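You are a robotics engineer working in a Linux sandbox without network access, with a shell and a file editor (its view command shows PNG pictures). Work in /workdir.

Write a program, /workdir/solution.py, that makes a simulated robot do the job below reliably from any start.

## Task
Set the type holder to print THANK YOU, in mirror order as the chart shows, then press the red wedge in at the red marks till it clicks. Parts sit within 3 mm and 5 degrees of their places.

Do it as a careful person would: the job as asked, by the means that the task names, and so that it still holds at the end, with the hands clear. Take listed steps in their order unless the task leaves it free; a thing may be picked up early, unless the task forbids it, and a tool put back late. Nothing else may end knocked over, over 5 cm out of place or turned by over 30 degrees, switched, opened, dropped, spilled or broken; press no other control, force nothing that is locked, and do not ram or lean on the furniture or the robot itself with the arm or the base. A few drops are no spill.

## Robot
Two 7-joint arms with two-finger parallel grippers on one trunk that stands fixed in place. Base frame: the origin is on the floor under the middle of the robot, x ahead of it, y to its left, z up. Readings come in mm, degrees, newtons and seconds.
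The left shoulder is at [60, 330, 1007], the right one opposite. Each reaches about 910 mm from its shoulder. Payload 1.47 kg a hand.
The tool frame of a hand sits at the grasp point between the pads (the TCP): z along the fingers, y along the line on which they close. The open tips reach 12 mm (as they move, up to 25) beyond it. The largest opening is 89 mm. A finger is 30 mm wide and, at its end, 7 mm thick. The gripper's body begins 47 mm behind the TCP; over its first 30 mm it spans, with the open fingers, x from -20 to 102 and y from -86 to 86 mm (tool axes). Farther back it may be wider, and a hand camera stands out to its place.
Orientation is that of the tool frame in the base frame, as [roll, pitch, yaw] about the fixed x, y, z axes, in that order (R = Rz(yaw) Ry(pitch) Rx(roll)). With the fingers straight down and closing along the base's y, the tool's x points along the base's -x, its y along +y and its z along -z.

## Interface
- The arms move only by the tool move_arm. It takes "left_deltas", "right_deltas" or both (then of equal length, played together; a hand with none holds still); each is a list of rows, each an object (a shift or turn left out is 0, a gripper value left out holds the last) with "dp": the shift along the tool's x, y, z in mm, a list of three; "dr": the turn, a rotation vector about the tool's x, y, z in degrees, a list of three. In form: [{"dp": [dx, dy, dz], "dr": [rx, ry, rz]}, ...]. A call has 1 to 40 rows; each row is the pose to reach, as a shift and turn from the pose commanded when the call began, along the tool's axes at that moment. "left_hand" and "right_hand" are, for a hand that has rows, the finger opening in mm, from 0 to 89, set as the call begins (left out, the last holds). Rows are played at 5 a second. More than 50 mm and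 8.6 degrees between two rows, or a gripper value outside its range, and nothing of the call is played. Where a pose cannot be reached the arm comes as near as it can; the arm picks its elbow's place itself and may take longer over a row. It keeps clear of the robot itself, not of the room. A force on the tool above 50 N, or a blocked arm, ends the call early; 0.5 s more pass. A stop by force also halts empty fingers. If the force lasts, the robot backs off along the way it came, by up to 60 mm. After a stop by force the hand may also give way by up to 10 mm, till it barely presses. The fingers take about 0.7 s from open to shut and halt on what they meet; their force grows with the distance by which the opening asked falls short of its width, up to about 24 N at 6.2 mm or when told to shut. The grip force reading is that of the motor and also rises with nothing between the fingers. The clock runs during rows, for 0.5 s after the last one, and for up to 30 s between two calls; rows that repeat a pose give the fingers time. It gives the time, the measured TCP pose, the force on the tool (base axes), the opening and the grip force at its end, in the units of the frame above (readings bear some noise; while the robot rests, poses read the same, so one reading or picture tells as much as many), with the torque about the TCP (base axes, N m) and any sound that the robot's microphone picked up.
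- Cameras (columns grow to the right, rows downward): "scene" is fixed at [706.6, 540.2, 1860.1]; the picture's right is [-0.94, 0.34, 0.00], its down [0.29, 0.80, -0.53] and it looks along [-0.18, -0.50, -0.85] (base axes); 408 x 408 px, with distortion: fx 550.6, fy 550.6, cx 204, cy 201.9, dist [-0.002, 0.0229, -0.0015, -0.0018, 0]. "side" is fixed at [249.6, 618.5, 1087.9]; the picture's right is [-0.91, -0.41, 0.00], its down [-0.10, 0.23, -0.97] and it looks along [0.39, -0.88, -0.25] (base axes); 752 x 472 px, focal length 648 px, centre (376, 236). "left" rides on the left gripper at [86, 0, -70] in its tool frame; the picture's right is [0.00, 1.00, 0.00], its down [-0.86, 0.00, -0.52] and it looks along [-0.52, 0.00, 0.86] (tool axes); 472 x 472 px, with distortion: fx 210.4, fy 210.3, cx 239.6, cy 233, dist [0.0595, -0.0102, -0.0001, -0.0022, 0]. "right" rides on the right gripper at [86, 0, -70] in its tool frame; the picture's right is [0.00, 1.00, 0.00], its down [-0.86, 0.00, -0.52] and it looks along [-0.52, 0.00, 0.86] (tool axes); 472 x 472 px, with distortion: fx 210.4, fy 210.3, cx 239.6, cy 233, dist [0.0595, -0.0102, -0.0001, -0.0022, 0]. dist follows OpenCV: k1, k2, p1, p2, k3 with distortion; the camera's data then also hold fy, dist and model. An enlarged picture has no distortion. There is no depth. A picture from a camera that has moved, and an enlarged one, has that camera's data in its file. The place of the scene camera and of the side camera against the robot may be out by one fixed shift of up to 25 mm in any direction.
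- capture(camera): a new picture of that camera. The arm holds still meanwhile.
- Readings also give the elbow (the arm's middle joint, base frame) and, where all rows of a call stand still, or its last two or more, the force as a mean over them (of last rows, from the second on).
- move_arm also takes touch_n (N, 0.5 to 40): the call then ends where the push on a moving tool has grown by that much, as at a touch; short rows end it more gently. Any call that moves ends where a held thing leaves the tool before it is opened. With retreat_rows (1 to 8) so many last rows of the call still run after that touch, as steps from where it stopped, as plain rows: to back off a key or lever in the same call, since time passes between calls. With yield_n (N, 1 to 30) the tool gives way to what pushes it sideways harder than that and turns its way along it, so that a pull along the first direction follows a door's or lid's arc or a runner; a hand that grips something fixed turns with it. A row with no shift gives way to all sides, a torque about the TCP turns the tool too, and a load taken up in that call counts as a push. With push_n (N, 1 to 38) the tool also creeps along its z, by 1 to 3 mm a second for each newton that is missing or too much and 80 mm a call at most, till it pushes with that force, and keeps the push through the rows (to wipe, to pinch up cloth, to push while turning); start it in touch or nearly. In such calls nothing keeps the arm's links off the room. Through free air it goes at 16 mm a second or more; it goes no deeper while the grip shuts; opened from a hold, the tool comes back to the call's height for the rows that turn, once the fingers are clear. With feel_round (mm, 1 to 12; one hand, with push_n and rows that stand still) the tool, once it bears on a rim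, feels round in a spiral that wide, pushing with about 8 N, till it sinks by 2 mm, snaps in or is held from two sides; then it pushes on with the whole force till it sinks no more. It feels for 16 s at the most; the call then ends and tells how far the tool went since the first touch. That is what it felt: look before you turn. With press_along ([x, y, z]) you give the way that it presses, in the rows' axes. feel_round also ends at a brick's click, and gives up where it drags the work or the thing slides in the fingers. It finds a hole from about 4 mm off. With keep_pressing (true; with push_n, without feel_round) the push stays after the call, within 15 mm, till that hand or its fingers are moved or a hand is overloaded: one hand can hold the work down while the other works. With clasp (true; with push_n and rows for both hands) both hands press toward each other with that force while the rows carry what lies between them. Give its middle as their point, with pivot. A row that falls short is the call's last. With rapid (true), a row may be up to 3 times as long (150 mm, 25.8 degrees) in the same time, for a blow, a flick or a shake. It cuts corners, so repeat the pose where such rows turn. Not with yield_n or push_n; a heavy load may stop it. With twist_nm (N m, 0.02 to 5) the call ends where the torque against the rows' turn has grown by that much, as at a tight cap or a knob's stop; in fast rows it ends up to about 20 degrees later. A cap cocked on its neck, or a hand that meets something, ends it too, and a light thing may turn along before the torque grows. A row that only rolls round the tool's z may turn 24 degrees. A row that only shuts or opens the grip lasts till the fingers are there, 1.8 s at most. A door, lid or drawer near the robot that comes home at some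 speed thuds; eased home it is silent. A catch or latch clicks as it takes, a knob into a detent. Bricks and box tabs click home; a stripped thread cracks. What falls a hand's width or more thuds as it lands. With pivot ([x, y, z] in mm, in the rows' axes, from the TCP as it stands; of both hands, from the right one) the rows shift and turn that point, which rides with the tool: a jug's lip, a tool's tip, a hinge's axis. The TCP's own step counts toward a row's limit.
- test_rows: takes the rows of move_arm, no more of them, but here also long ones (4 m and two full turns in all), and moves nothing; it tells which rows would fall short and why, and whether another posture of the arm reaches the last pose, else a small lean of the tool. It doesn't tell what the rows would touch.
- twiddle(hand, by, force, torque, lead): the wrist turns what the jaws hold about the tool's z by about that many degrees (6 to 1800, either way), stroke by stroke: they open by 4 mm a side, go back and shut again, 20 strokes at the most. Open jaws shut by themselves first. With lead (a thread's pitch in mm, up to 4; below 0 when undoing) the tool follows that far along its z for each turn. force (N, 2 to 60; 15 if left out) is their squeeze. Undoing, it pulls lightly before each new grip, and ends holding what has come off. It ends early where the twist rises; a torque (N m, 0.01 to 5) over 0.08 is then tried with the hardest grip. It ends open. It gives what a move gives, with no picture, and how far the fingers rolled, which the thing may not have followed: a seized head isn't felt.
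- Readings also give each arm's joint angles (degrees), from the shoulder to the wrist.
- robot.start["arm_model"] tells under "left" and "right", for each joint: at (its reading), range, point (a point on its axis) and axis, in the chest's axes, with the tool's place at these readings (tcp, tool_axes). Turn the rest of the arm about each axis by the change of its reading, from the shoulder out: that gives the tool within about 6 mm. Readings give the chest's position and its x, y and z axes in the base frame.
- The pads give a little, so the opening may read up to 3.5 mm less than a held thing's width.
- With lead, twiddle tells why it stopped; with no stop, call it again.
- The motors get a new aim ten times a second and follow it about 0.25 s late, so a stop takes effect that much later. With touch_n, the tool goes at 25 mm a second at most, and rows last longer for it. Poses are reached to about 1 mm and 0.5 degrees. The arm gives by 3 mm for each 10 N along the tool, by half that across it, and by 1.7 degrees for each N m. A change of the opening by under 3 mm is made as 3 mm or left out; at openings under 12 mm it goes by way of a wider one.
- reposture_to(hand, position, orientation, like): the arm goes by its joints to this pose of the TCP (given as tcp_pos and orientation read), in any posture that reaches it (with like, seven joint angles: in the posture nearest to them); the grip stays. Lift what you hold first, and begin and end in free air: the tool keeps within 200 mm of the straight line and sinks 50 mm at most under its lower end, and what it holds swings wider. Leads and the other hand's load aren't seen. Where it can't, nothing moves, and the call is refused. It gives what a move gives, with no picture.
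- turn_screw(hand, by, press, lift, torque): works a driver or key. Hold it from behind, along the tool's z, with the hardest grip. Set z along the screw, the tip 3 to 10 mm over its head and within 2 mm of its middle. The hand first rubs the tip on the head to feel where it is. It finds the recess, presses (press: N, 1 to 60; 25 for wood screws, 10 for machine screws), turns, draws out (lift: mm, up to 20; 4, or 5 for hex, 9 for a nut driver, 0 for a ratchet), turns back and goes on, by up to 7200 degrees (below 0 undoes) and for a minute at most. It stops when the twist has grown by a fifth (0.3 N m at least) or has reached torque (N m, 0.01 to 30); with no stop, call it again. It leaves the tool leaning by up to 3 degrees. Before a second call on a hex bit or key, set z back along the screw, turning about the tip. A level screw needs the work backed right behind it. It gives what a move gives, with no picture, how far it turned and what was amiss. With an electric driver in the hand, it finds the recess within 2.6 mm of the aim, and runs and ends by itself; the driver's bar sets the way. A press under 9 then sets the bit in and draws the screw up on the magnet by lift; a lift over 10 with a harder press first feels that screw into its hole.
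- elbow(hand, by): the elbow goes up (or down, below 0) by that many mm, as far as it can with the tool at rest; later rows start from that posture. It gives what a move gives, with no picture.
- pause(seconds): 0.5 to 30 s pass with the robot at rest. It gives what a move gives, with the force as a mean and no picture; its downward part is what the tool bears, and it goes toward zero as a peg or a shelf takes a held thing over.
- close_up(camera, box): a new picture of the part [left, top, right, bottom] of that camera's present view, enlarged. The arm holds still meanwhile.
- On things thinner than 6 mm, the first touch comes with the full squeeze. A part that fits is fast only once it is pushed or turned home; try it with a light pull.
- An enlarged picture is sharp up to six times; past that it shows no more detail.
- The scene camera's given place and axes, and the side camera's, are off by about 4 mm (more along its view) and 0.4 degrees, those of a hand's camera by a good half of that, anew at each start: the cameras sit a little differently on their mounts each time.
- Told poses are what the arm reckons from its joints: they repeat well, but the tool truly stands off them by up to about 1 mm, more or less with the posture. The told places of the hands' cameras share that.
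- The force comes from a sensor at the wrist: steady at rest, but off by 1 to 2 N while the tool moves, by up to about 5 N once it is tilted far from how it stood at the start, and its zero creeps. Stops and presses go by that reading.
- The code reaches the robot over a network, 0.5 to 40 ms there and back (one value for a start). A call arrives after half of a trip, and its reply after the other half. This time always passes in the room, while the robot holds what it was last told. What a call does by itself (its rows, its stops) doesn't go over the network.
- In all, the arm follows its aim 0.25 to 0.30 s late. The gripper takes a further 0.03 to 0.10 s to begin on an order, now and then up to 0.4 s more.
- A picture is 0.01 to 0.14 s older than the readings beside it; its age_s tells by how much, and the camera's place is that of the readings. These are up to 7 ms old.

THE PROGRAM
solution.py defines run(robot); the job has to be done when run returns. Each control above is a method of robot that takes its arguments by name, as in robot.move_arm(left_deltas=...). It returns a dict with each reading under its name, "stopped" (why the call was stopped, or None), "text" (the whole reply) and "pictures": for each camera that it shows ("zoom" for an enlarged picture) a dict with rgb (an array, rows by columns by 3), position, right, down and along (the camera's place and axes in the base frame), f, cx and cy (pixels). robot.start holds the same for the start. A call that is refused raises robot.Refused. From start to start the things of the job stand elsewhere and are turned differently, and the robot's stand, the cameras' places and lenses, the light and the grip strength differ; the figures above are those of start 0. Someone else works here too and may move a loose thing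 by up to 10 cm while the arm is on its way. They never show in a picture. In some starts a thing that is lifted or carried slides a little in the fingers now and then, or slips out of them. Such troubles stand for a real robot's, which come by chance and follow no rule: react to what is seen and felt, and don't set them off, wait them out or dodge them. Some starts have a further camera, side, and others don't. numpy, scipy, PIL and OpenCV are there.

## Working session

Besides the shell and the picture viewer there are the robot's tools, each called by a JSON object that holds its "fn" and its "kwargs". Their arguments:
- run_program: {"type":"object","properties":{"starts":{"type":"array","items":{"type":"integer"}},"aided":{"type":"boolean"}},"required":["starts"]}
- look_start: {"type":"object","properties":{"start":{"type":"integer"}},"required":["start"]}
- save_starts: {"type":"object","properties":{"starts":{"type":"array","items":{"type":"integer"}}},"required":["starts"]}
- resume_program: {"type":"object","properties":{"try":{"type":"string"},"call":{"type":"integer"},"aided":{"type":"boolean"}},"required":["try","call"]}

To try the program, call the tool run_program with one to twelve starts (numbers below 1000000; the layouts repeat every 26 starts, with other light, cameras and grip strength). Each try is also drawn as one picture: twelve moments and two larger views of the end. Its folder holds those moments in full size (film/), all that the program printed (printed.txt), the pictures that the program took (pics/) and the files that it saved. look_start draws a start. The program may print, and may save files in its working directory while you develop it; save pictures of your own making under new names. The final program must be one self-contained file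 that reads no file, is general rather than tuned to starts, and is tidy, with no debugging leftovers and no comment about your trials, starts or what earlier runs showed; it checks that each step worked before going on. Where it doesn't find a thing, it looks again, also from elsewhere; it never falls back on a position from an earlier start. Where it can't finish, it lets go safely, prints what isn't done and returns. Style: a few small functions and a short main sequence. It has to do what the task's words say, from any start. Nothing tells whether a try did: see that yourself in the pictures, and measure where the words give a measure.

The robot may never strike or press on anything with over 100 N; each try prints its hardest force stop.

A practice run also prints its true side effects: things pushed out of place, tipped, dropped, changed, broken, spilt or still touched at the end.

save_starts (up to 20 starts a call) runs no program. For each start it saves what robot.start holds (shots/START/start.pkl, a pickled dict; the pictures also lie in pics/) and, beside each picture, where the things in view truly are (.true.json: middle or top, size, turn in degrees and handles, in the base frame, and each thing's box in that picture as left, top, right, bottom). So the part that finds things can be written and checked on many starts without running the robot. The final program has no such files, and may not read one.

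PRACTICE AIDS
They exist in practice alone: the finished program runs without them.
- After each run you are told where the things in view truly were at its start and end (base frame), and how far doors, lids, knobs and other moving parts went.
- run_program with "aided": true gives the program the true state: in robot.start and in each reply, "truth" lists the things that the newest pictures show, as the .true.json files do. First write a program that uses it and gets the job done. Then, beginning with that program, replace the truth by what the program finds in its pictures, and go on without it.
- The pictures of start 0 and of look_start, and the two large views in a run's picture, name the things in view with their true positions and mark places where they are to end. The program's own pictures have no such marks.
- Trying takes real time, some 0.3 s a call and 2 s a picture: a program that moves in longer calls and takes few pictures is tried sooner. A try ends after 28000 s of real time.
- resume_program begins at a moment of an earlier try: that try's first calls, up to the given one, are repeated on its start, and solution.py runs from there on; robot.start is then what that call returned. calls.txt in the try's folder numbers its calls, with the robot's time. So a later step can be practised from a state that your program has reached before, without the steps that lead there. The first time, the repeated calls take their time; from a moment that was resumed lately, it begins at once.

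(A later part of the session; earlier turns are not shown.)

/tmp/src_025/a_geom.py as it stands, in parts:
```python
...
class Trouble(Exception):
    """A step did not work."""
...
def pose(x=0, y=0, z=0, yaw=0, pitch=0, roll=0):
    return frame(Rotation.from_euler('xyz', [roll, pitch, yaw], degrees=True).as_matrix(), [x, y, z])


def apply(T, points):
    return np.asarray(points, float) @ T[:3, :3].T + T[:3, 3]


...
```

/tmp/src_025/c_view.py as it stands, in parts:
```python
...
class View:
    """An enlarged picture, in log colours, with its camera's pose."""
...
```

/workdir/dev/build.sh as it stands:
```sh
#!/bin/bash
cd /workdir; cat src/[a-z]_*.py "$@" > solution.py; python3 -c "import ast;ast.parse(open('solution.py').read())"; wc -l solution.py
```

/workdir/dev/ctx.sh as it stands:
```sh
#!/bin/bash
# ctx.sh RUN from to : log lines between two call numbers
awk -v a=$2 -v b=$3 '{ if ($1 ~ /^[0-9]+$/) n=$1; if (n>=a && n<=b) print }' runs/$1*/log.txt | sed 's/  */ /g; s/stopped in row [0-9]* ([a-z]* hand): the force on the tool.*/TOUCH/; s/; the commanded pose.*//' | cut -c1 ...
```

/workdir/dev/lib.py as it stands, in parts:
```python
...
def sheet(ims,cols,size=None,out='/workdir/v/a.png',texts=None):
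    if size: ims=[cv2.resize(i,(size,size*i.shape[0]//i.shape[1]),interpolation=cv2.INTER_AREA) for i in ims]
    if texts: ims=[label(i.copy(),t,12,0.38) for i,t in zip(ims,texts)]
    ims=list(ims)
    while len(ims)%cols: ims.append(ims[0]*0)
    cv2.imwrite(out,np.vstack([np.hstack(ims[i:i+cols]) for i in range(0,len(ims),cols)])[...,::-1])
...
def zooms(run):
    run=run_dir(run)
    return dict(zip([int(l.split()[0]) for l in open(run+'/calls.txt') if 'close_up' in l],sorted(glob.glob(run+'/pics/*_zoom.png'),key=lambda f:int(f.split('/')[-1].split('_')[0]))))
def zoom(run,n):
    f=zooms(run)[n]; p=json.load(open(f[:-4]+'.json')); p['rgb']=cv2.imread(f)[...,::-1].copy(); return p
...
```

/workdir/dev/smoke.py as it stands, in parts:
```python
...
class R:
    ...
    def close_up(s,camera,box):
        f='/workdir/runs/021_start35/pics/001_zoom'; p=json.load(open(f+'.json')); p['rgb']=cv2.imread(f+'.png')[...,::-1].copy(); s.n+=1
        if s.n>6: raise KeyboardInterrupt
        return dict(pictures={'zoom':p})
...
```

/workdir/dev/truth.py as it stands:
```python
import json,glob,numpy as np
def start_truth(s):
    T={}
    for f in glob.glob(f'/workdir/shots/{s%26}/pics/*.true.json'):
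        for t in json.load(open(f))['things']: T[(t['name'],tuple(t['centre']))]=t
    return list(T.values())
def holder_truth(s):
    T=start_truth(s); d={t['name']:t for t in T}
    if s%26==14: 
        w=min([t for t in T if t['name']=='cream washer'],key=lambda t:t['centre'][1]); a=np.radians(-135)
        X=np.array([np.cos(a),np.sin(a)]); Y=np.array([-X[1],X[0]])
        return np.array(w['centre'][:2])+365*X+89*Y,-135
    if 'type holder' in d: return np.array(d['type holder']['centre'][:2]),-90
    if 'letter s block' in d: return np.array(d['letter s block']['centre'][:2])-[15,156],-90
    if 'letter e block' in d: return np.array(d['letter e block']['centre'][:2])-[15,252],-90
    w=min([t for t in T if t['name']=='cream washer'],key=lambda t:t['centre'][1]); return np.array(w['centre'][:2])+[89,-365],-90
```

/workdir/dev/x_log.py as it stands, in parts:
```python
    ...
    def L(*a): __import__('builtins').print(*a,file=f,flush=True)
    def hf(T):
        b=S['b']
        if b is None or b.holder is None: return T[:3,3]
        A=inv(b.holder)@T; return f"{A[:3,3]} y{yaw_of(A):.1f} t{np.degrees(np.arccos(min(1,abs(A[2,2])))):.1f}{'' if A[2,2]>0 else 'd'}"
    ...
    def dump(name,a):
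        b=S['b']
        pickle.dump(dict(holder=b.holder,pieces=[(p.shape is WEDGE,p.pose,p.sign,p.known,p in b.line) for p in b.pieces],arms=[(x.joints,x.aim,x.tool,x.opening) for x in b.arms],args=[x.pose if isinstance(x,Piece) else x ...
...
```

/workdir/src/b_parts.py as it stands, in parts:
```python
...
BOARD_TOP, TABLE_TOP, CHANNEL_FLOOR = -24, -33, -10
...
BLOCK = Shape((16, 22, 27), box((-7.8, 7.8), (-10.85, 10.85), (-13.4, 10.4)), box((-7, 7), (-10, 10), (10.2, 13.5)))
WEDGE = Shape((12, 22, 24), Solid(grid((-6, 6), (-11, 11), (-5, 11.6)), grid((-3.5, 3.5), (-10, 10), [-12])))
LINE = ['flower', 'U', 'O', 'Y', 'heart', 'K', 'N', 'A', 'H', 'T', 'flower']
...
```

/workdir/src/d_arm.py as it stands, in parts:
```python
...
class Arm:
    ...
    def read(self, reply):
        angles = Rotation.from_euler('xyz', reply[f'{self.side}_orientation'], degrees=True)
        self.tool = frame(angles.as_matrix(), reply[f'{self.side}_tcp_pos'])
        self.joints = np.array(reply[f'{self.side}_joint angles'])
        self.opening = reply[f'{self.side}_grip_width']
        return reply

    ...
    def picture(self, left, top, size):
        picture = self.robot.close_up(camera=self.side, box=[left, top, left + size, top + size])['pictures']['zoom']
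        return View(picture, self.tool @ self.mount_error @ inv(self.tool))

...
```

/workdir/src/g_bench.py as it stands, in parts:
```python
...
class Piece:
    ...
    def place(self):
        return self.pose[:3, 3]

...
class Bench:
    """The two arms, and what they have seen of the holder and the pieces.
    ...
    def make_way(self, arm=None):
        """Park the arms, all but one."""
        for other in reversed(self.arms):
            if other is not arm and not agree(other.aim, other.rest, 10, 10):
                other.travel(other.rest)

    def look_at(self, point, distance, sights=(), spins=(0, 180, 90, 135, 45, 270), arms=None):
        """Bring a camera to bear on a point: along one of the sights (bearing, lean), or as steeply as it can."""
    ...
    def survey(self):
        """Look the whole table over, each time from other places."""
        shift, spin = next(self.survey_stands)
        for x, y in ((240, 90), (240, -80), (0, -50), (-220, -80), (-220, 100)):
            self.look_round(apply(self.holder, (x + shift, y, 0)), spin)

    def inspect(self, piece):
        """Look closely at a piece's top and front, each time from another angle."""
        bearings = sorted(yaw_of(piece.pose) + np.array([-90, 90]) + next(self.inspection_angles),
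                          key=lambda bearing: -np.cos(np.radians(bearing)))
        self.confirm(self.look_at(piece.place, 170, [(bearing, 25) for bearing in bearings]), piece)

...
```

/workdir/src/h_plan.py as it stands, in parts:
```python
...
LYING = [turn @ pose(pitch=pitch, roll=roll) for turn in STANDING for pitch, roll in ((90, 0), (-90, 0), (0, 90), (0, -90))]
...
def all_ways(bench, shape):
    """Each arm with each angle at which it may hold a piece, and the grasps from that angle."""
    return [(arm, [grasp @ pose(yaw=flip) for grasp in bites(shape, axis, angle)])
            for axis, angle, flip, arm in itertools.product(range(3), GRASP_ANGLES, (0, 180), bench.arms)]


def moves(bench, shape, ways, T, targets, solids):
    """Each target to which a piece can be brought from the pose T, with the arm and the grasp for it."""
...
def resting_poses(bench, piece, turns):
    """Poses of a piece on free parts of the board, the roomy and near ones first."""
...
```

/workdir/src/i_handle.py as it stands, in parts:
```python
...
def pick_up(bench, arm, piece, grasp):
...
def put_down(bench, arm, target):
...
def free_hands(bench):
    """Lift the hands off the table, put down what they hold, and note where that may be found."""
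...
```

```bash
cd /workdir; cat dev/show.py dev/lib.py; ls runs/032_start45/pics | wc -l; ls runs/032_start45/film
```

```text
# show.py RUN n1 n2 ... : pictures with their fits
exec(open('/workdir/dev/lib.py').read())
import os
run=sorted(glob.glob('/workdir/runs/'+sys.argv[1]+'*'))[-1]; rec=pickle.load(open(run+'/rec.pkl','rb')); ims=[]; tx=[]
Z=dict(zip([int(l.split()[0]) for l in open(run+'/calls.txt') if 'close_up' in l],sorted(glob.glob(run+'/pics/*_zoom.png'),key=lambda f:int(f.split('/')[-1].split('_')[0]))))
for n in map(int,sys.argv[2:]):
    im=cv2.imread(Z[n])[...,::-1].copy()
    for r in rec:
        if r[0]!=n: continue
        v=View.__new__(View); v.axes,v.eye,v.focal,v.centre=r[-4:]
        if r[1]=='piece': T=r[3]; pts=apply(T,(WEDGE if r[2] else BLOCK).outline(apply(inv(T),v.eye))[:,0])
        else: pts=r[2]
        im=draw(v,pts,im=im,r=1.3)
    ims.append(im); tx.append(n)
c=int(os.environ.get('C',min(4,len(ims)))); sheet(ims,c,min(472,1600//c),texts=tx)
import sys,time,glob,pickle,json; sys.path.insert(0,'/workdir/dev')
from truth import *
exec(''.join(open(f).read() for f in sorted(glob.glob('/workdir/src/[a-z]_*.py'))))
np.set_printoptions(precision=2,suppress=True,linewidth=170)
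def load(run):
    D=pickle.load(open(glob.glob(f'/workdir/runs/{run}')[-1]+'/data.pkl','rb'))
    for l in D['log']: l['pic']['rgb']=cv2.imdecode(l['pic']['rgb'],1)
    return D
def view_of(l):
    v=View(l['pic'],np.eye(4) if l['tool'] is None else l['tool']@l['lens']@inv(l['tool'])); v.rgb=l['pic']['rgb']; return v
def draw(v,pts,col=(0,255,0),im=None,r=1):
    im=v.rgb.copy() if im is None else im
    for u in v.pixels(pts):
        if abs(u).max()<5000: cv2.circle(im,tuple(np.round(u*16).astype(int).tolist()),int(r*16),col,-1,cv2.LINE_AA,4)
    return im
def label(im,t,y=14,s=0.45):
    cv2.putText(im,str(t),(2,y),0,s,(0,0,0),3); cv2.putText(im,str(t),(2,y),0,s,(255,255,255),1); return im
def sheet(ims,cols,size=None,out='/workdir/v/a.png',texts=None):
    if size: ims=[cv2.resize(i,(size,size*i.shape[0]//i.shape[1]),interpolation=cv2.INTER_AREA) for i in ims]
    if texts: ims=[label(i.copy(),t,12,0.38) for i,t in zip(ims,texts)]
    ims=list(ims)
    while len(ims)%cols: ims.append(ims[0]*0)
    cv2.imwrite(out,np.vstack([np.hstack(ims[i:i+cols]) for i in range(0,len(ims),cols)])[...,::-1])
def true_holder(s):
    H,A=holder_truth(s) if s%26!=17 else (np.array([681,-105]),-90)
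    if s%26==14: H=np.array([443,-520])
    return pose(*H,773,yaw=A)
STARTS=(58,85,117,144,160,197,224,252,283)
def true_pose(s,name,c):
    t=min([t for t in start_truth(s) if t['name']==name],key=lambda t:norm(np.subtract(t['centre'],c)))
    return t,pose(*t['centre'][:2],t['foot_top_z'][0]+13.5,yaw=t['yaw'])
def things(D):
    return {(t['name'],tuple(t['centre'])):t for l in D['log'] for t in (l['truth'] or []) if 'block' in t['name'] or 'wedge' in t['name']}
def true_pose(D,key):
    t=things(D)[key]
    return t,pose(*t['centre'][:2],t['foot_top_z'][0]+13.5,yaw=t['yaw'])

class Rb: pass
def restore(run,name='*'):
    run=sorted(glob.glob('/workdir/runs/'+run+'*'))[-1]; D=pickle.load(open(sorted(glob.glob(run+f'/state_{name}.pkl'))[0],'rb'))
    r=Rb(); r.start=pickle.load(open((glob.glob(run+'/start.pkl')+[f"/workdir/shots/{int(run.split('start')[1])%26}/start.pkl"])[0],'rb')); b=Bench(r); b.furnish(D['holder'])
    for w,T,sg,kn,ln in D['pieces']:
        p=Piece(WEDGE if w else BLOCK,T); p.sign,p.known=sg,kn; b.pieces.append(p); b.line+=[p]*ln
    for a,x in zip(b.arms,D['arms']): a.joints,a.aim,a.tool,a.opening=x
    return b,D['args']

def run_dir(run): return sorted(glob.glob('/workdir/runs/'+run+'*'))[-1]
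def zooms(run):
    run=run_dir(run)
    return dict(zip([int(l.split()[0]) for l in open(run+'/calls.txt') if 'close_up' in l],sorted(glob.glob(run+'/pics/*_zoom.png'),key=lambda f:int(f.split('/')[-1].split('_')[0]))))
def zoom(run,n):
    f=zooms(run)[n]; p=json.load(open(f[:-4]+'.json')); p['rgb']=cv2.imread(f)[...,::-1].copy(); return p
def rec_view(run,n):
    rec=pickle.load(open(run_dir(run)+'/rec.pkl','rb')); r=[r for r in rec if r[0]==n][-1]
    p=zoom(run,n); v=View(p); v.rgb=p['rgb']; v.axes,v.eye,v.focal,v.centre=r[-4:]; return v,r
770
00_0s.png
01_50s.png
02_95s.png
03_137s.png
04_215s.png
05_336s.png
06_518s.png
07_676s.png
08_834s.png
09_975s.png
10_1199s.png
11_1422s.png
```

```bash
cd /workdir; export OMP_NUM_THREADS=1; C=3 python3 dev/show.py 032_start45 542 543 544 547 548 549 2>&1 | tail -2; grep -E "^ *(54[0-9]) " runs/032_start45/calls.txt | cut -c1-120
```

```text
                  ~^^^
KeyError: 542
540 708.3 s reposture_to
541 709.8 s reposture_to
542 711.7 s move_arm
543 711.8 s close_up
544 711.9 s close_up
545 713.8 s reposture_to
546 716.2 s move_arm
547 716.2 s close_up
548 716.4 s close_up
549 718.0 s reposture_to
```

```bash
cd /workdir; export OMP_NUM_THREADS=1; C=4 python3 dev/show.py 032_start45 543 544 547 548 2>&1 | tail -2
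```

```text
(no output)
```

View /workdir/v/a.png

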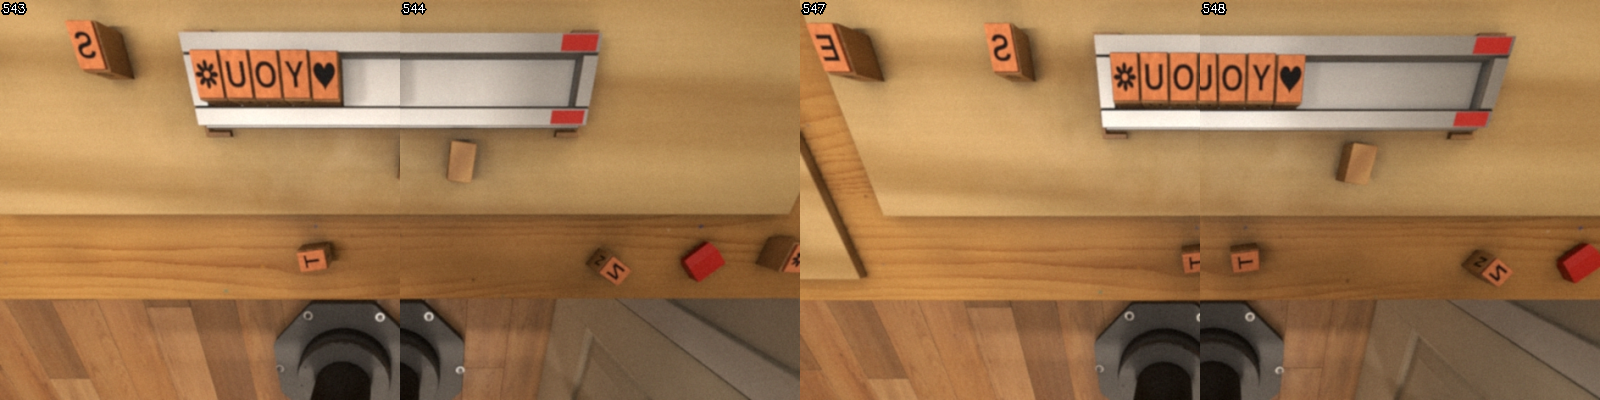

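```bash
cd /workdir; export OMP_NUM_THREADS=1; W=150 bash dev/ctx.sh 032_start44 850 1000 | grep -v " gl " | head -70; cat dev/why.py; C=4 python3 dev/show.py 032_start44 $(grep -E "^[0-9]+  fit" runs/032_start44/log.txt | awk '$1>=855 && $1<=1000 && $4>0.45 {print $1}' | head -12)
```

```text
850 DROP H [41.8 -0.1 42.8] y-0.1 t0.1
852 !! travel dropped on purpose
852 !! work_on dropped on purpose
>> H: dropped on purpose
855 tr r [ 51.4 -69.8 195.3] y89.8 t0.2d [14 18 -2 94 1 68 12] 
858 fit B 0 [-170.7 -141.8 -8. ] y90.0 t0.0
859 fit B 0 [ -88.7 -139.4 -8. ] y90.0 t0.0
861 fit B 0.53 [62.5 2.6 7.8] y41.4 t90.0
862 tr r [ 160.6 -120.1 196.1] y90.0 t0.2d [ 8 6 -6 110 1 64 1] 
865 fit B 0 [ 172.5 -142.3 -8. ] y90.0 t0.0
866 PLAN None [62.5 2.6 7.8] y41.4 t90.0 -> [160. -50. -10.6] y-0.0 t0.0 right grasp [-23.8 0. 16.6] [ 0.8 0. -0.6]
869 tr r [79.1 0.8 91.5] y-5.8 t34.9d [ 0 36 -2 89 42 61 70] 
871 fit B 0.4 [62.5 -2.7 -2.2] y-1.4 t90.0
873 fit B 0.44 [86.9 -1.8 5.8] y-3.0 t31.1
873 !! work_on a piece is not where it was
>> H: a piece is not where it was
875 tr r [ 62.4 -68.1 195.3] y89.8 t0.1d [10 18 2 94 -1 68 12] 
878 fit B 0 [-100.6 -138.5 -8. ] y90.0 t0.0
879 fit B 0.56 [61.4 3.1 10.1] y179.8 t77.6d
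881 fit B 0.19 [ 82.9 -164.9 -19.6] y-131.1 t0.0
882 fit B 0.19 [ 93.5 -148.7 -19.6] y139.0 t0.0
882 PLAN None [61.4 3.1 10.1] y179.8 t77.6d -> [160. -50. -10.6] y-0.0 t0.0 right grasp [-24.6 0. 17.2] [ 0.8 0. -0.6]
884 tr r [83.1 0.9 89.7] y-6.4 t47.1d [-7 39 1 87 52 67 62] 
886 fit B 0.37 [63.6 -3. 0.9] y100.9 t90.0
888 fit B 0.41 [117. -0.6 16.3] y-85.1 t20.7
888 !! work_on a piece is not where it was
>> H: a piece is not where it was
889 tr r [ 61. -67.1 196.6] y90.2 t0.1d [10 18 2 93 -1 69 12] 
892 fit B 0.16 [ -87.5 -189.4 -19.6] y158.8 t0.0
893 fit B 0.63 [62.2 -0.3 1.1] y92.1 t87.5d
895 fit B 0 [ 94.1 -141.3 -8. ] y90.0 t0.0
895 NOPLAN None [62.2 -0.3 1.1] y92.1 t87.5d
898 tr r [-37.9 -19.5 66.3] y-2.5 t25.1d [ 28 39 -2 86 -29 56 134] 
900 fit B 0.43 [63.4 0.2 4.2] y77.5 t74.0
902 fit B 0.35 [60.4 -1.7 7.8] y-30.0 t90.0
902 !! work_on a piece is not where it was
>> H: a piece is not where it was
905 tr r [267.5 81.4 206.8] y-89.6 t19.7d [ 6 34 -19 76 14 52 166] 
910 tr r [210.1 -80.6 195.7] y0.2 t0.1d [ 0 14 -4 100 1 67 86] 
917 tr r [109.8 -50.1 195.9] y-179.8 t0.0d [ 5 20 2 90 -1 69 -83] 
921 fit B 0.52 [62.9 -2.4 2.3] y43.7 t79.6
922 tr r [-109.1 -79.6 196.9] y-180.0 t0.0d [ 28 28 0 78 0 73 -62] 
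926 tr r [-77.2 33.6 170.9] y-178.4 t19.5d [ 20 33 0 82 3 46 -71] 
SURVEY [('flower', True, [232, 49]), ('wedge', True, [277, 32]), ('S', True, [-156, 15]), ('E', True, [-251, 14]), ('T', True, [-275, 95]), ('R', True
929 PLAN None [62.9 -2.4 2.3] y43.7 t79.6 -> [160. -50. -16.2] y-0.0 t90.0 right grasp [-30. 0. 9.2] [1. 0. 0.]
931 tr r [64.6 -9.1 92.8] y171.4 t16.6d [ 14 29 0 97 -20 47 -56] 
933 fit B 0.3 [60.7 4.8 7.8] y-13.0 t90.0
935 fit B 0.26 [60.5 4.2 7.8] y-18.0 t90.0
935 !! work_on a piece is not where it was
>> H: a piece is not where it was
937 tr r [ 62.9 -72.8 195.9] y89.9 t0.2d [14 17 -3 95 1 68 11] 
940 fit B 0 [ -97.3 -141.7 -8. ] y90.0 t0.0
941 fit B 0.15 [ -85.8 -186.8 -19.6] y-113.6 t0.0
942 fit B 0.18 [ 83.3 -166.3 -19.6] y-132.2 t0.0
943 fit B 0.54 [62.5 2.7 7.8] y-19.2 t90.0
945 fit B 0.2 [ 109.8 -160.8 -25.2] y-179.1 t90.0
945 PLAN None [62.5 2.7 7.8] y-19.2 t90.0 -> [160. -50. -10.6] y-0.0 t0.0 right grasp [-21.1 0. 18.2] [ 0.6 0. -0.8]
949 tr r [80.6 0.6 89. ] y174.6 t55.1d [ -8 41 1 88 60 70 -124] 
951 fit B 0.65 [63.1 2.5 8.8] y120.2 t87.8d
956 !! work_on a piece is not well in the fingers
>> H: a piece is not well in the fingers
960 tr r [ 62.8 -67.5 196. ] y89.8 t0.1d [12 18 -1 93 0 68 12] 
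963 fit B 0.17 [ -80.4 -179.4 -22.2] y-140.1 t90.0
964 fit B 0.21 [ 80.5 -165.9 -19.6] y-141.1 t0.0
965 fit B 0.49 [59.8 1.8 -2.2] y-4.0 t90.0
967 fit B 0.48 [59.9 1.8 -2.2] y42.9 t90.0
968 tr r [151.2 41.1 195.8] y44.8 t0.2d [ 3 42 -2 56 1 81 47] 
971 fit B 0.37 [58.8 -1.9 -2.2] y43.0 t90.0
973 fit B 0.34 [58.3 -1.8 -2.2] y-2.1 t90.0
974 tr r [129.8 -80.1 196.5] y0.1 t0.1d [ 6 14 -2 99 0 67 95] 
exec(open('/workdir/dev/lib.py').read())
b,a=restore(sys.argv[1],sys.argv[2]); p=min(b.pieces,key=lambda p:norm(p.pose-a[0])); T=p.pose; solids=b.solids(without=p)
print((inv(b.holder)@T)[:3,3],yaw_of(inv(b.holder)@T))
keys=list(itertools.product(range(3), GRASP_ANGLES, (0, 180), b.arms))
for k,(arm,gr) in zip(keys,all_ways(b,p.shape)):
    tool=T@gr[0]
    if not points_down(tool,0.35): continue
    js=[arm.solve(u@tool) for u in (np.eye(4),HOVER)]
    if not len(js[0]): continue
    g=[round(arm.limb_gap(j).max()) if len(j) else None for j in js]
    room=max(finger_room(p.shape,x,T,solids) for x in gr)
    print(k[:3],arm.side[0],'z',(inv(b.holder)@tool)[:3,2].round(1),'limb',g,'room %.1f'%room)
```

View /workdir/v/a.png

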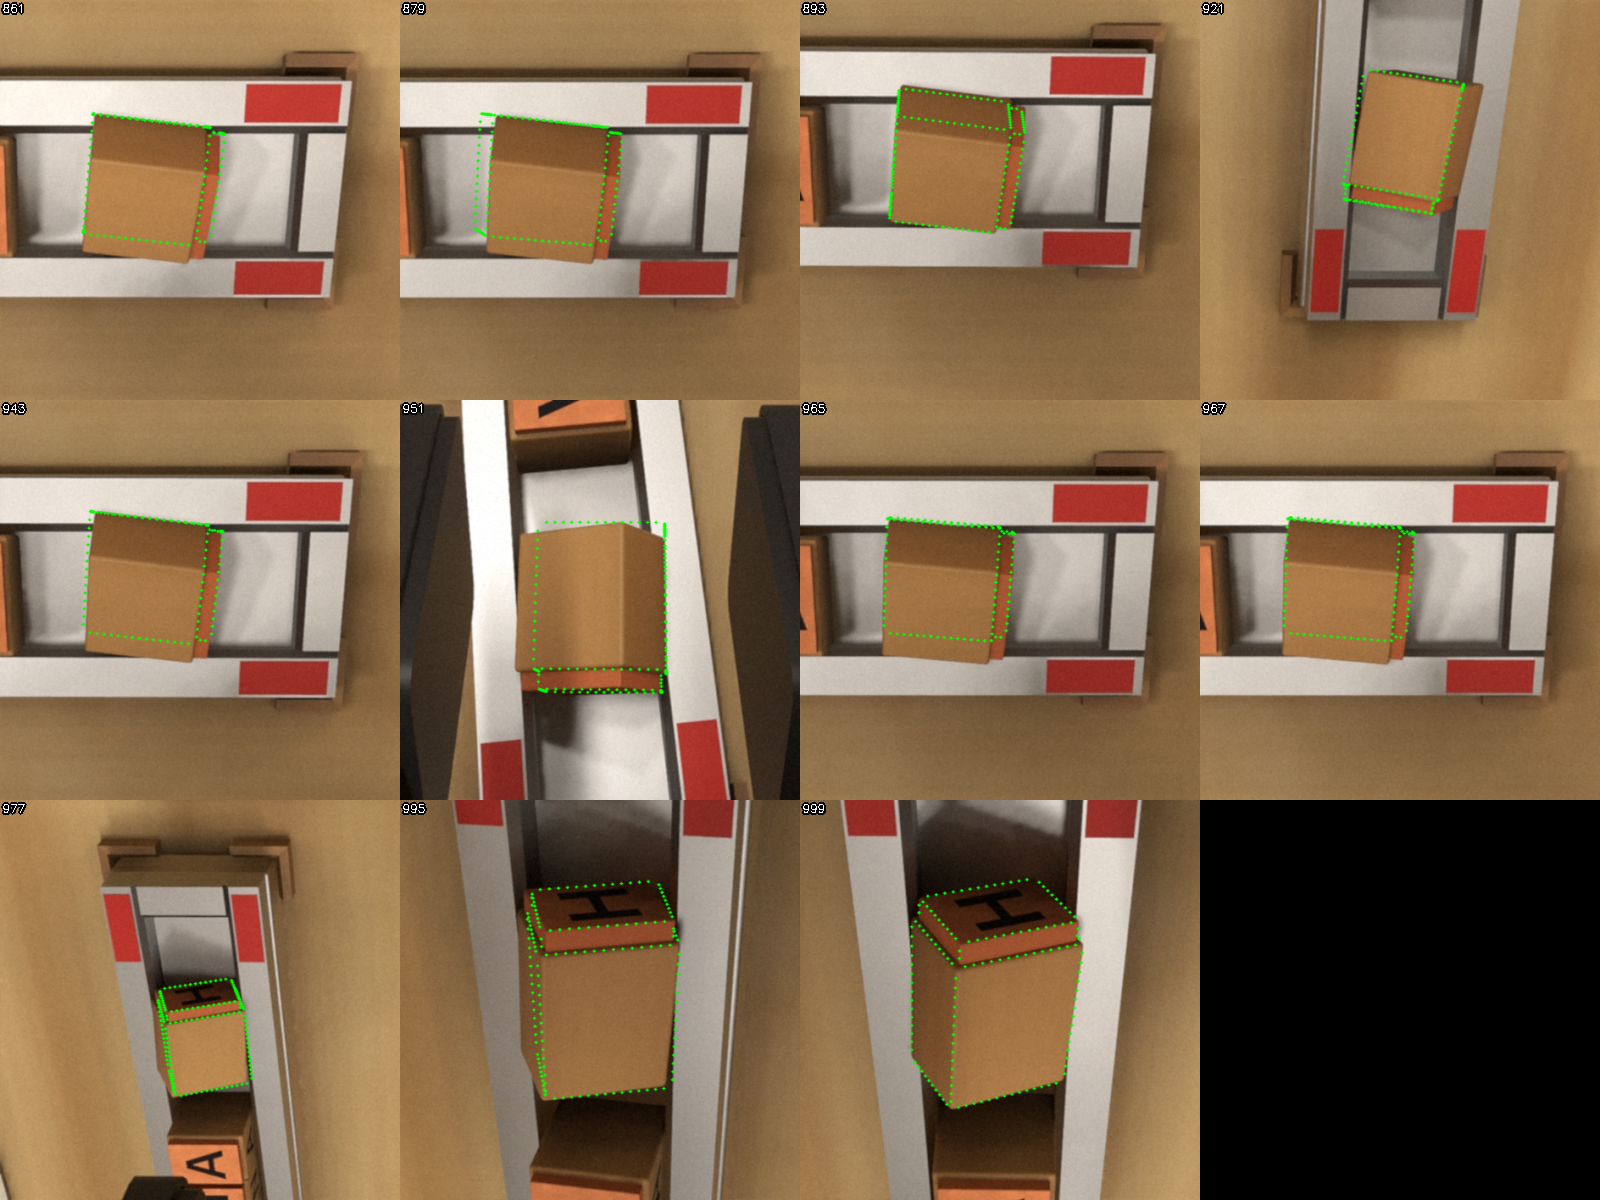

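```bash
cd /workdir; export OMP_NUM_THREADS=1; cat > dev/t29.py <<'E'
exec(open('/workdir/dev/lib.py').read())
ims=[];tx=[]
for run,ns in (('032_start45',(544,548,558,559,562,639,642)),('032_start44',(893,)),('032_start50',()),('032_start52',()),('032_start54',())):
    Z=zooms(run)
    ns=list(ns) or [n for n in Z if n>30][:1]
    for n in ns:
        if n not in Z: continue
        p=zoom(run,n); v=View(p); c=cv2.GaussianBlur(v.colours,(0,0),1.5); o=c[...,0]-c[...,1]; pink=o-0.7*(c[...,1]-c[...,2])
        wood=np.median(pink[o>=0.17])
        m=cv2.applyColorMap(np.uint8(((pink-wood+0.05)/0.25).clip(0,1)*255),cv2.COLORMAP_JET)[...,::-1]
        ims+= [p['rgb'],m]; tx+=[f'{run} {n}',f'{wood:.2f}']
sheet(ims,6,266,texts=tx)
E
python3 dev/t29.py
```

```text
(no output)
```

View /workdir/v/a.png

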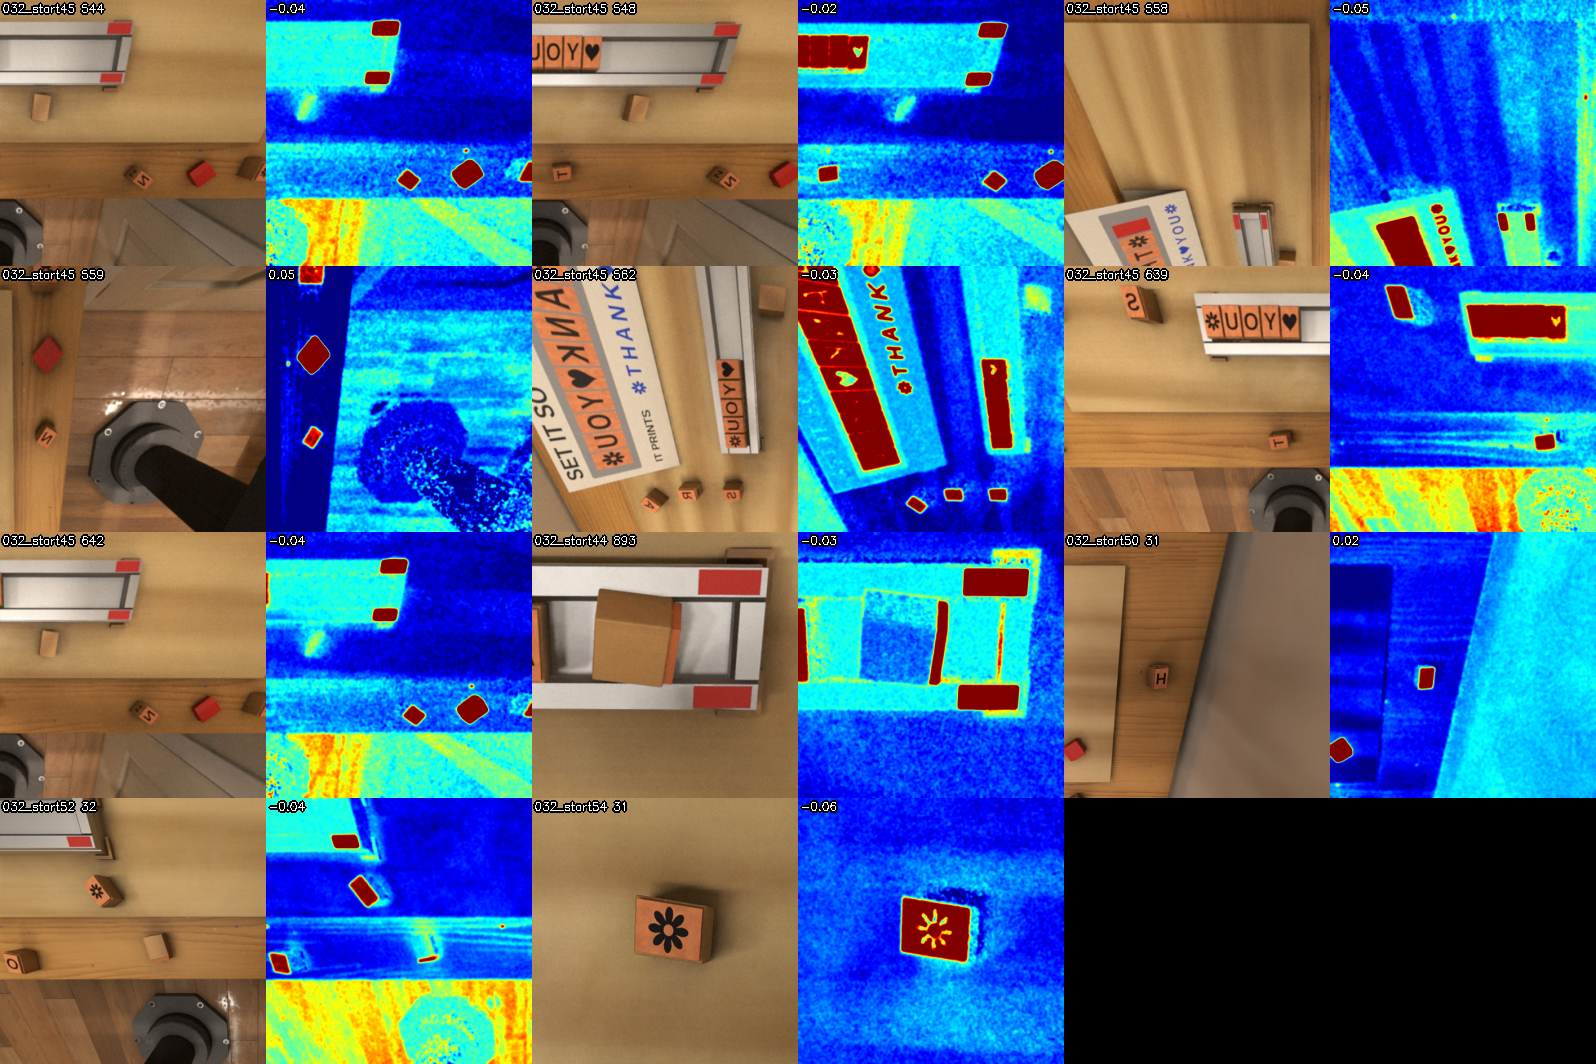

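```bash
cd /workdir; grep -E " fit B 0\.[5-9].* t[0-9]\.[0-9]d" runs/0[23]*/log.txt | cut -c1-120 | head -20; echo; grep -h -E " PLAN None" runs/032*/log.txt | awk '{print $0}' | cut -c1-90 | head -70 | wc -l; W=150 bash dev/ctx.sh 032_start44 949 957; for r in 50 52; do W=140 bash dev/ctx.sh 032_start$r $(grep DROP runs/032_start$r/log.txt | tail -1 | awk '{print $1-8, $1+3}'); done
```

```text
46
949 tr r [80.6 0.6 89. ] y174.6 t55.1d [ -8 41 1 88 60 70 -124] 
950 gl r [80.5 0.5 88.9] y174.4 t55.1d e [-0.1 -0.4 -0. ] F [-0.9 1.4 -1.3] w 31.2 
951 fit B 0.65 [63.1 2.5 8.8] y120.2 t87.8d
953 gl r [82.4 -0.7 60.2] y178.5 t57.4d e [ 0.5 -0.1 -1. ] F [-0.7 1.6 -1.4] w 31.2 
954 gl r [82. -0.6 29.2] y178.6 t57.4d e [0.1 0. 0. ] F [-0.6 1.6 -1.5] w 31.2 4 
955 gl r [82.4 3.4 39.5] y-180.0 t57.8d e [ 0.5 4. 10.3] F [ 0.1 2.8 11.1] w 0.0 
956 gl r [82.4 3.4 39.1] y-180.0 t57.8d e [0.5 4. 9.9] F [-0.6 1.5 -1.4] w 8.0 
956 !! work_on a piece is not well in the fingers
>> H: a piece is not well in the fingers
957 gl r [81.6 -0.9 69.8] y178.6 t57.3d e [-0.3 -0.3 -0.2] F [-1. 1.4 -1.6] w 8.0 
813 tr l [-152.3 109.3 77. ] y-55.6 t19.8d [ 27 56 1 55 -21 61 -109] 
814 gl l [-152.4 109.6 76.5] y-55.4 t19.8d e [0. 0.1 0.2] F [ 0.2 -0.5 0.6] w 25.2 
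815 fit B 0.89 [-162.8 126.4 -10.6] y-144.5 t0.0
817 gl l [-151.3 109.9 48. ] y-54.4 t19.8d e [ 0.1 -0.5 -0.3] F [ 0.2 -0.8 1. ] w 25.2 
818 gl l [-151.6 110.3 16.2] y-54.3 t19.8d e [-0.2 -0.1 -0.1] F [ 0.2 -0.6 0.9] w 25.2 4 
819 gl l [-151.5 110.3 16.5] y-54.3 t19.9d e [-0.1 -0.1 0.2] F [ 0.4 -0.3 1.6] w 16.1 
820 gl l [-151.5 110.4 56.7] y-54.3 t19.8d e [-0.1 -0. 0.4] F [ 0.2 -0.6 0.3] w 16.1 
821 DROP T [-161.3 81.9 26.2] y-107.2 t8.8
822 gl l [-147.8 76.2 56. ] y-16.6 t12.4d e [-0.6 0.3 -0.1] F [ 0.3 -0.7 0.7] w 24.0 
823 gl l [-147.2 75.4 56. ] y-16.6 t12.4d e [-0. -0.5 -0.1] F [ 0.1 -0.5 1. ] w 0.0 
823 !! travel dropped on purpose
823 !! work_on dropped on purpose
>> T: dropped on purpose
824 gl l [-147.2 76. 69.9] y-16.6 t12.4d e [ 0. 0.1 -0.1] F [ 0.2 -0.4 0.7] w 0.0 
736 fit B 0.87 [-224.2 -93.7 -22.2] y-0.8 t90.0
738 gl l [-224.2 -112.1 27.9] y89.5 t55.0d e [ 0.2 -0.6 -0.1] F [ 1.4 -0.5 -0.7] w 24.8 
739 gl l [-224.3 -111.4 -3.9] y89.5 t55.0d e [0.1 0.1 0.1] F [ 1.3 -0.7 -1.1] w 24.8 4 
740 gl l [-224.4 -111.4 -3.9] y89.5 t55.0d e [0. 0.1 0.1] F [ 1.2 -0.5 -0.9] w 16.1 
741 gl l [-224.4 -111.7 35.8] y89.5 t55.0d e [ 0. -0.2 -0.2] F [ 1.2 -0.6 -1.2] w 16.1 
744 DROP None [-187.8 -66.7 23.8] y53.3 t61.8
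745 gl l [-178.3 -64.3 47.1] y134.8 t30.8d e [-0.3 -0.3 0.1] F [-0.2 -0.7 0.2] w 24.1 
746 gl l [-178.3 -64.3 47.1] y134.8 t30.8d e [-0.3 -0.3 0.1] F [-0.1 -0.7 0. ] w 0.0 
746 !! travel dropped on purpose
746 !! work_on dropped on purpose
>> N: dropped on purpose
747 gl l [-178.3 -64. 70. ] y134.8 t30.8d e [-0.3 0. -0. ] F [-0.2 -0.7 0.2] w 0.0 
```

```bash
cd /workdir; W=200 bash dev/ctx.sh 032_start50 824 930 | grep -v " gl " | head -50; tail -5 runs/032_start50/log.txt | cut -c1-200
```

```text
827 tr l [-485.4 -239.3 253.4] y-180.0 t0.2d [ -9 -28 0 134 0 74 81] 
829 tr r [-97.6 26. 195.7] y134.9 t0.2d [ 28 48 2 46 -2 86 -16] 
832 fit B 0.17 [-206.1 -166.9 -19.6] y89.1 t0.0
835 tr r [ 174.3 -241. 253.8] y179.8 t0.2d [-15 -30 19 134 10 75 -91] 
837 tr l [-163.7 55.6 196.2] y90.1 t0.3d [23 50 2 42 -1 87 24] 
842 tr l [-485.7 -238.5 254. ] y179.7 t0.1d [ -9 -28 0 134 0 75 81] 
846 tr r [129.9 89.6 196.3] y0.0 t0.2d [ 8 45 0 52 0 84 98] 
851 tr r [129.5 -80.3 195.7] y0.0 t0.1d [ 11 6 0 110 0 65 101] 
855 tr r [-109.3 -49.5 195.8] y0.0 t0.2d [ 32 30 0 75 0 75 123] 
860 tr r [-260.4 -150.3 195.7] y89.9 t0.1d [49 36 1 67 -1 78 49] 
866 tr r [ 174.1 -241.4 253.5] y179.9 t0.1d [-15 -30 19 134 10 76 -91] 
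869 tr l [-329.8 99.7 196.4] y-0.1 t0.1d [ 8 49 1 45 -1 86 -81] 
872 fit B 0.19 [-157.7 237.9 -22.1] y-91.2 t90.0
874 fit B 0.09 [-343. -168.8 -22.1] y93.5 t90.0
SURVEY [('wedge', True, [228, -22]), ('S', True, [-156, 15]), ('E', True, [-252, 16]), ('R', True, [-155, 71]), ('flower', True, [-87, 0]), ('U', True, [-71, 1]), ('O', True, [-55, 0]), ('Y', True, [-
877 tr l [-485. -239.2 253.4] y179.8 t0.3d [-10 -29 1 134 0 74 81] 
881 tr r [190.1 89.7 195.7] y0.0 t0.1d [ 13 43 -20 56 14 82 87] 
885 fit B 0.16 [ 262. -167.5 -22.1] y84.6 t90.0
887 tr r [260.5 -10.3 196.1] y-90.2 t0.2d [ 29 22 -39 94 14 70 167] 
896 tr r [ 20.7 20.3 196.2] y-89.9 t0.2d [ 19 32 0 73 0 75 -161] 
901 tr r [-150.9 -30.4 196.4] y-135.2 t0.2d [ 36 41 -3 58 2 81 -101] 
905 fit B 0.19 [-226.2 -154.3 -19.6] y-179.8 t0.0
906 fit B 0.11 [-273.2 -146.8 -19.6] y88.9 t0.0
908 tr r [ 173.6 -240.2 254.2] y179.9 t0.1d [-15 -30 19 133 10 76 -91] 
910 tr l [-198.7 29.9 194.8] y89.8 t0.4d [21 37 0 64 0 79 22] 
SURVEY [('wedge', True, [228, -22]), ('S', True, [-156, 15]), ('E', True, [-252, 16]), ('R', True, [-155, 71]), ('flower', True, [-87, 0]), ('U', True, [-71, 1]), ('O', True, [-55, 0]), ('Y', True, [-
915 tr l [-485.7 -239.4 253.2] y-179.9 t0.3d [ -9 -29 0 134 0 74 81] 
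917 tr r [240.4 20.1 196.6] y89.8 t0.2d [ 14 25 -20 85 9 72 -7] 
921 tr r [ 240.1 -150.2 196.2] y89.7 t0.0d [-23 -10 20 126 4 63 -5] 
925 tr r [ -0.2 -120.2 196. ] y89.8 t0.1d [ 27 6 0 109 0 65 26] 
929 tr r [-219.1 -149.4 196.3] y89.8 t0.0d [46 28 1 78 0 73 47] 
1459   tr l [-220.1   29.2  195.1] y89.9 t0.1d [20 35  0 69  0 77 20] 
1460   gl l [-219.5   29.8  195.6] y90.1 t0.1d e [ 0.5 -0.2 -0.4] F [-0.  -0.2  0.6] w 60.0   
SURVEY [('wedge', True, [228, -22]), ('S', True, [-156, 15]), ('E', True, [-252, 16]), ('R', True, [-155, 71]), ('flower', True, [-87, 0]), ('U', True, [-71, 1]), ('O', True, [-55, 0]), ('Y', True, [-
1462 !! set_piece the T could not be set
1464   tr l [-485.6 -239.4  254.1] y179.7 t0.1d [ -9 -28   0 134   0  75  81] 
```

View /workdir/runs/032_start50/film.png

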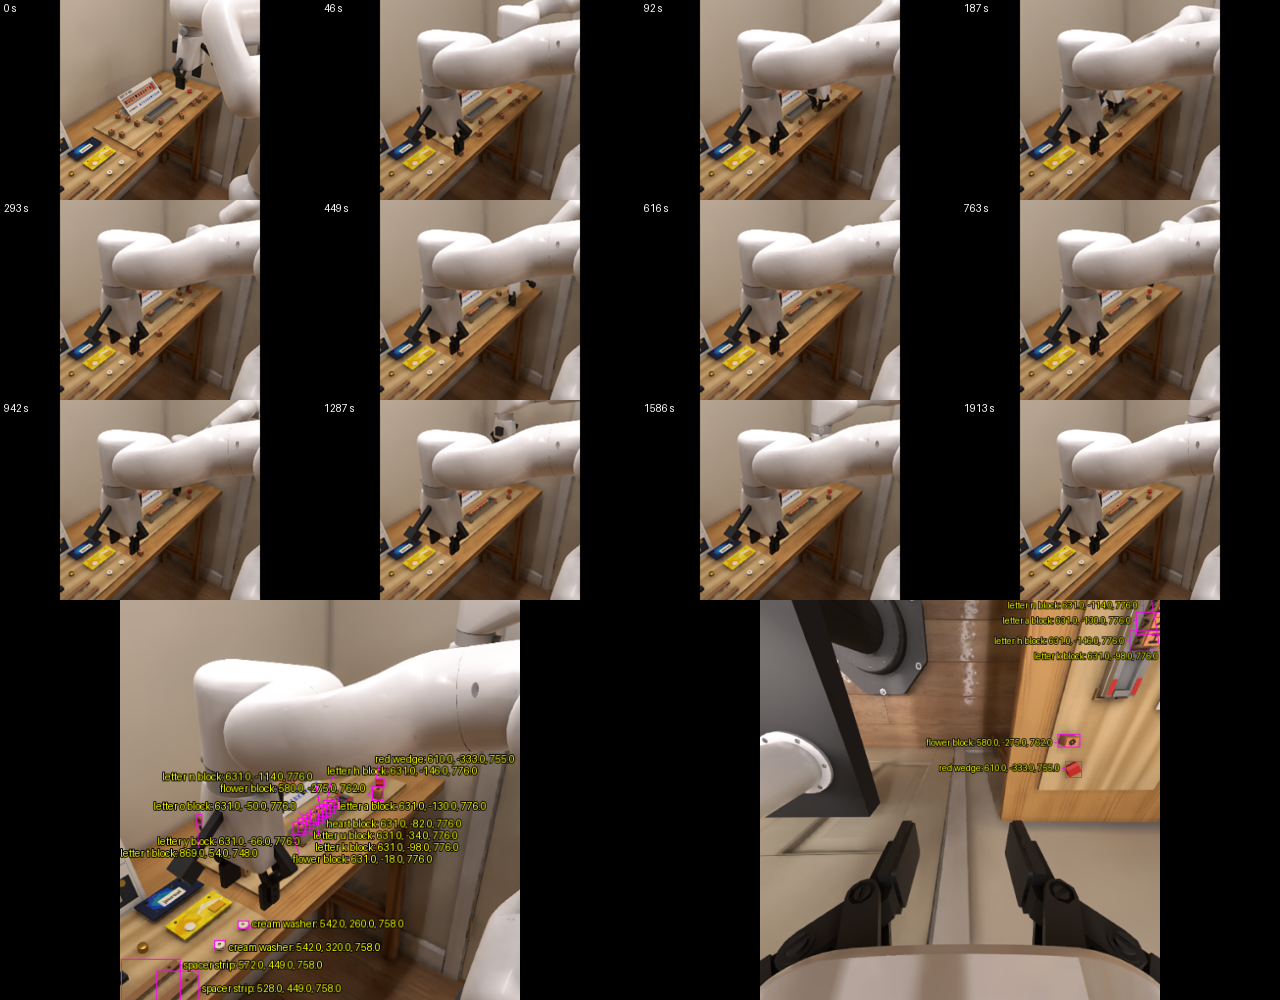

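```bash
cd /workdir; cp -r src /tmp/src_032; cat dev/ed.py; cat dev/smoke.py; cat > dev/x_flip.py <<'E'


# ---- dev only: turns some blocks face down and takes pictures of them
def flip(bench,piece,spot,L,hf):
    ways=all_ways(bench,BLOCK)
    rng=np.random.default_rng(int(abs(piece.place[0]*10)))
    y0=rng.uniform(0,45)
    down=[bench.holder@pose(spot[0],spot[1],spot[2]+13.5,yaw=y+y0,roll=180) for y in range(0,360,45)]
    for stage in (0,1):
        solids=bench.solids(without=piece); bench.tried=[]
        plan=next((p for p in itertools.islice(moves(bench,BLOCK,ways,piece.pose,down if stage else resting_poses(bench,piece,LYING),solids),40)
                   if stage or any(moves(bench,BLOCK,ways,p[2],down,solids))),None)
        if plan is None: raise Trouble('no flip plan')
        arm,grasp,target=plan
        pick_up(bench,arm,piece,grasp); put_down(bench,arm,target); piece.pose=target; bench.pieces.append(piece)
        if not stage:
            bench.inspect(piece)
    L('FLIPPED',piece.sign,hf(piece.pose))

def stress(L,S,hf):
    g=Bench.find_holder; views=[]
    def fh(b):
        g(b); b.survey()
        spots=[(-20,-47,BOARD_TOP),(200,40,BOARD_TOP),(-100,-108,TABLE_TOP),(150,-108,TABLE_TOP),(40,-108,TABLE_TOP),(150,-45,BOARD_TOP),(-190,-45,BOARD_TOP)]
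        flipped=[]
        for p in sorted([p for p in b.pieces if p.known and p.sign in LINE],key=lambda p:norm(p.place-b.holder[:3,3])):
            free=[s for s in spots if min(norm((apply(b.holder,s)-q.place)[:2]) for q in b.pieces if q is not p)>45]
            if not free or len(flipped)==FLIPS: break
            try: flip(b,p,free[0],L,hf); flipped.append(p); spots.remove(free[0])
            except Trouble as e: L('flip failed',e); free_hands(b)
        if PICTURES:
            def keep(kind,v,p): views.append((S['n'],kind,v.axes,v.eye,v.focal,v.centre,p and p.pose))
            for p in flipped:
                for d,sights in ((290,()),(170,[(0,25)]),(170,[(30,40)]),(170,[(-40,40)]),(130,[(0,50)])):
                    try:
                        arm=b.look_at(p.place,d,sights); keep(f'{d} {sights}',arm.close_up(p.place,30),p)
                        if d==290:
                            for left in (0,222): keep('wide',arm.picture(left,0,250),None)
                    except Trouble as e: L(e)
            pickle.dump(dict(views=views,holder=b.holder,pieces=[(p.shape is WEDGE,p.pose,p in flipped) for p in b.pieces]),open('views.pkl','wb'))
            b.make_way(); raise SystemError('done')
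        for p in flipped: b.pieces.remove(p)
    Bench.find_holder=fh
FLIPS,PICTURES=4,True
E
bash dev/build.sh dev/x_flip.py dev/x_log.py; python3 dev/smoke.py
```

```text
def sub(f,a,b):
    f='/workdir/'+f; s=open(f).read(); assert s.count(a)==1,(f,a,s.count(a)); open(f,'w').write(s.replace(a,b))
def between(f,a,b,new):
    f='/workdir/'+f; s=open(f).read(); i=s.index(a); j=s.index(b,i+1) if b else len(s); open(f,'w').write(s[:i]+new+s[j:])
# runs solution.py against a stub that follows orders and always shows one picture
import pickle,runpy,os,json,cv2,numpy as np
os.makedirs('/tmp/smoke',exist_ok=True); os.chdir('/tmp/smoke')
class R:
    class Refused(Exception): pass
    def __init__(s): s.start=pickle.load(open('/workdir/shots/35/start.pkl','rb')); s.r=dict(s.start,stopped=None); s.n=0
    def close_up(s,camera,box):
        f='/workdir/runs/021_start35/pics/001_zoom'; p=json.load(open(f+'.json')); p['rgb']=cv2.imread(f+'.png')[...,::-1].copy(); s.n+=1
        if s.n>6: raise KeyboardInterrupt
        return dict(pictures={'zoom':p})
    def reposture_to(s,hand,position,orientation,like):
        s.r=dict(s.r,**{hand+'_tcp_pos':position,hand+'_orientation':orientation,hand+'_joint angles':like}); return s.r
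    def move_arm(s,**k): return s.r
    pause=move_arm
try: runpy.run_path('/workdir/solution.py')['run'](R())
except KeyboardInterrupt: print('smoke ok')
1315 solution.py
smoke ok
```

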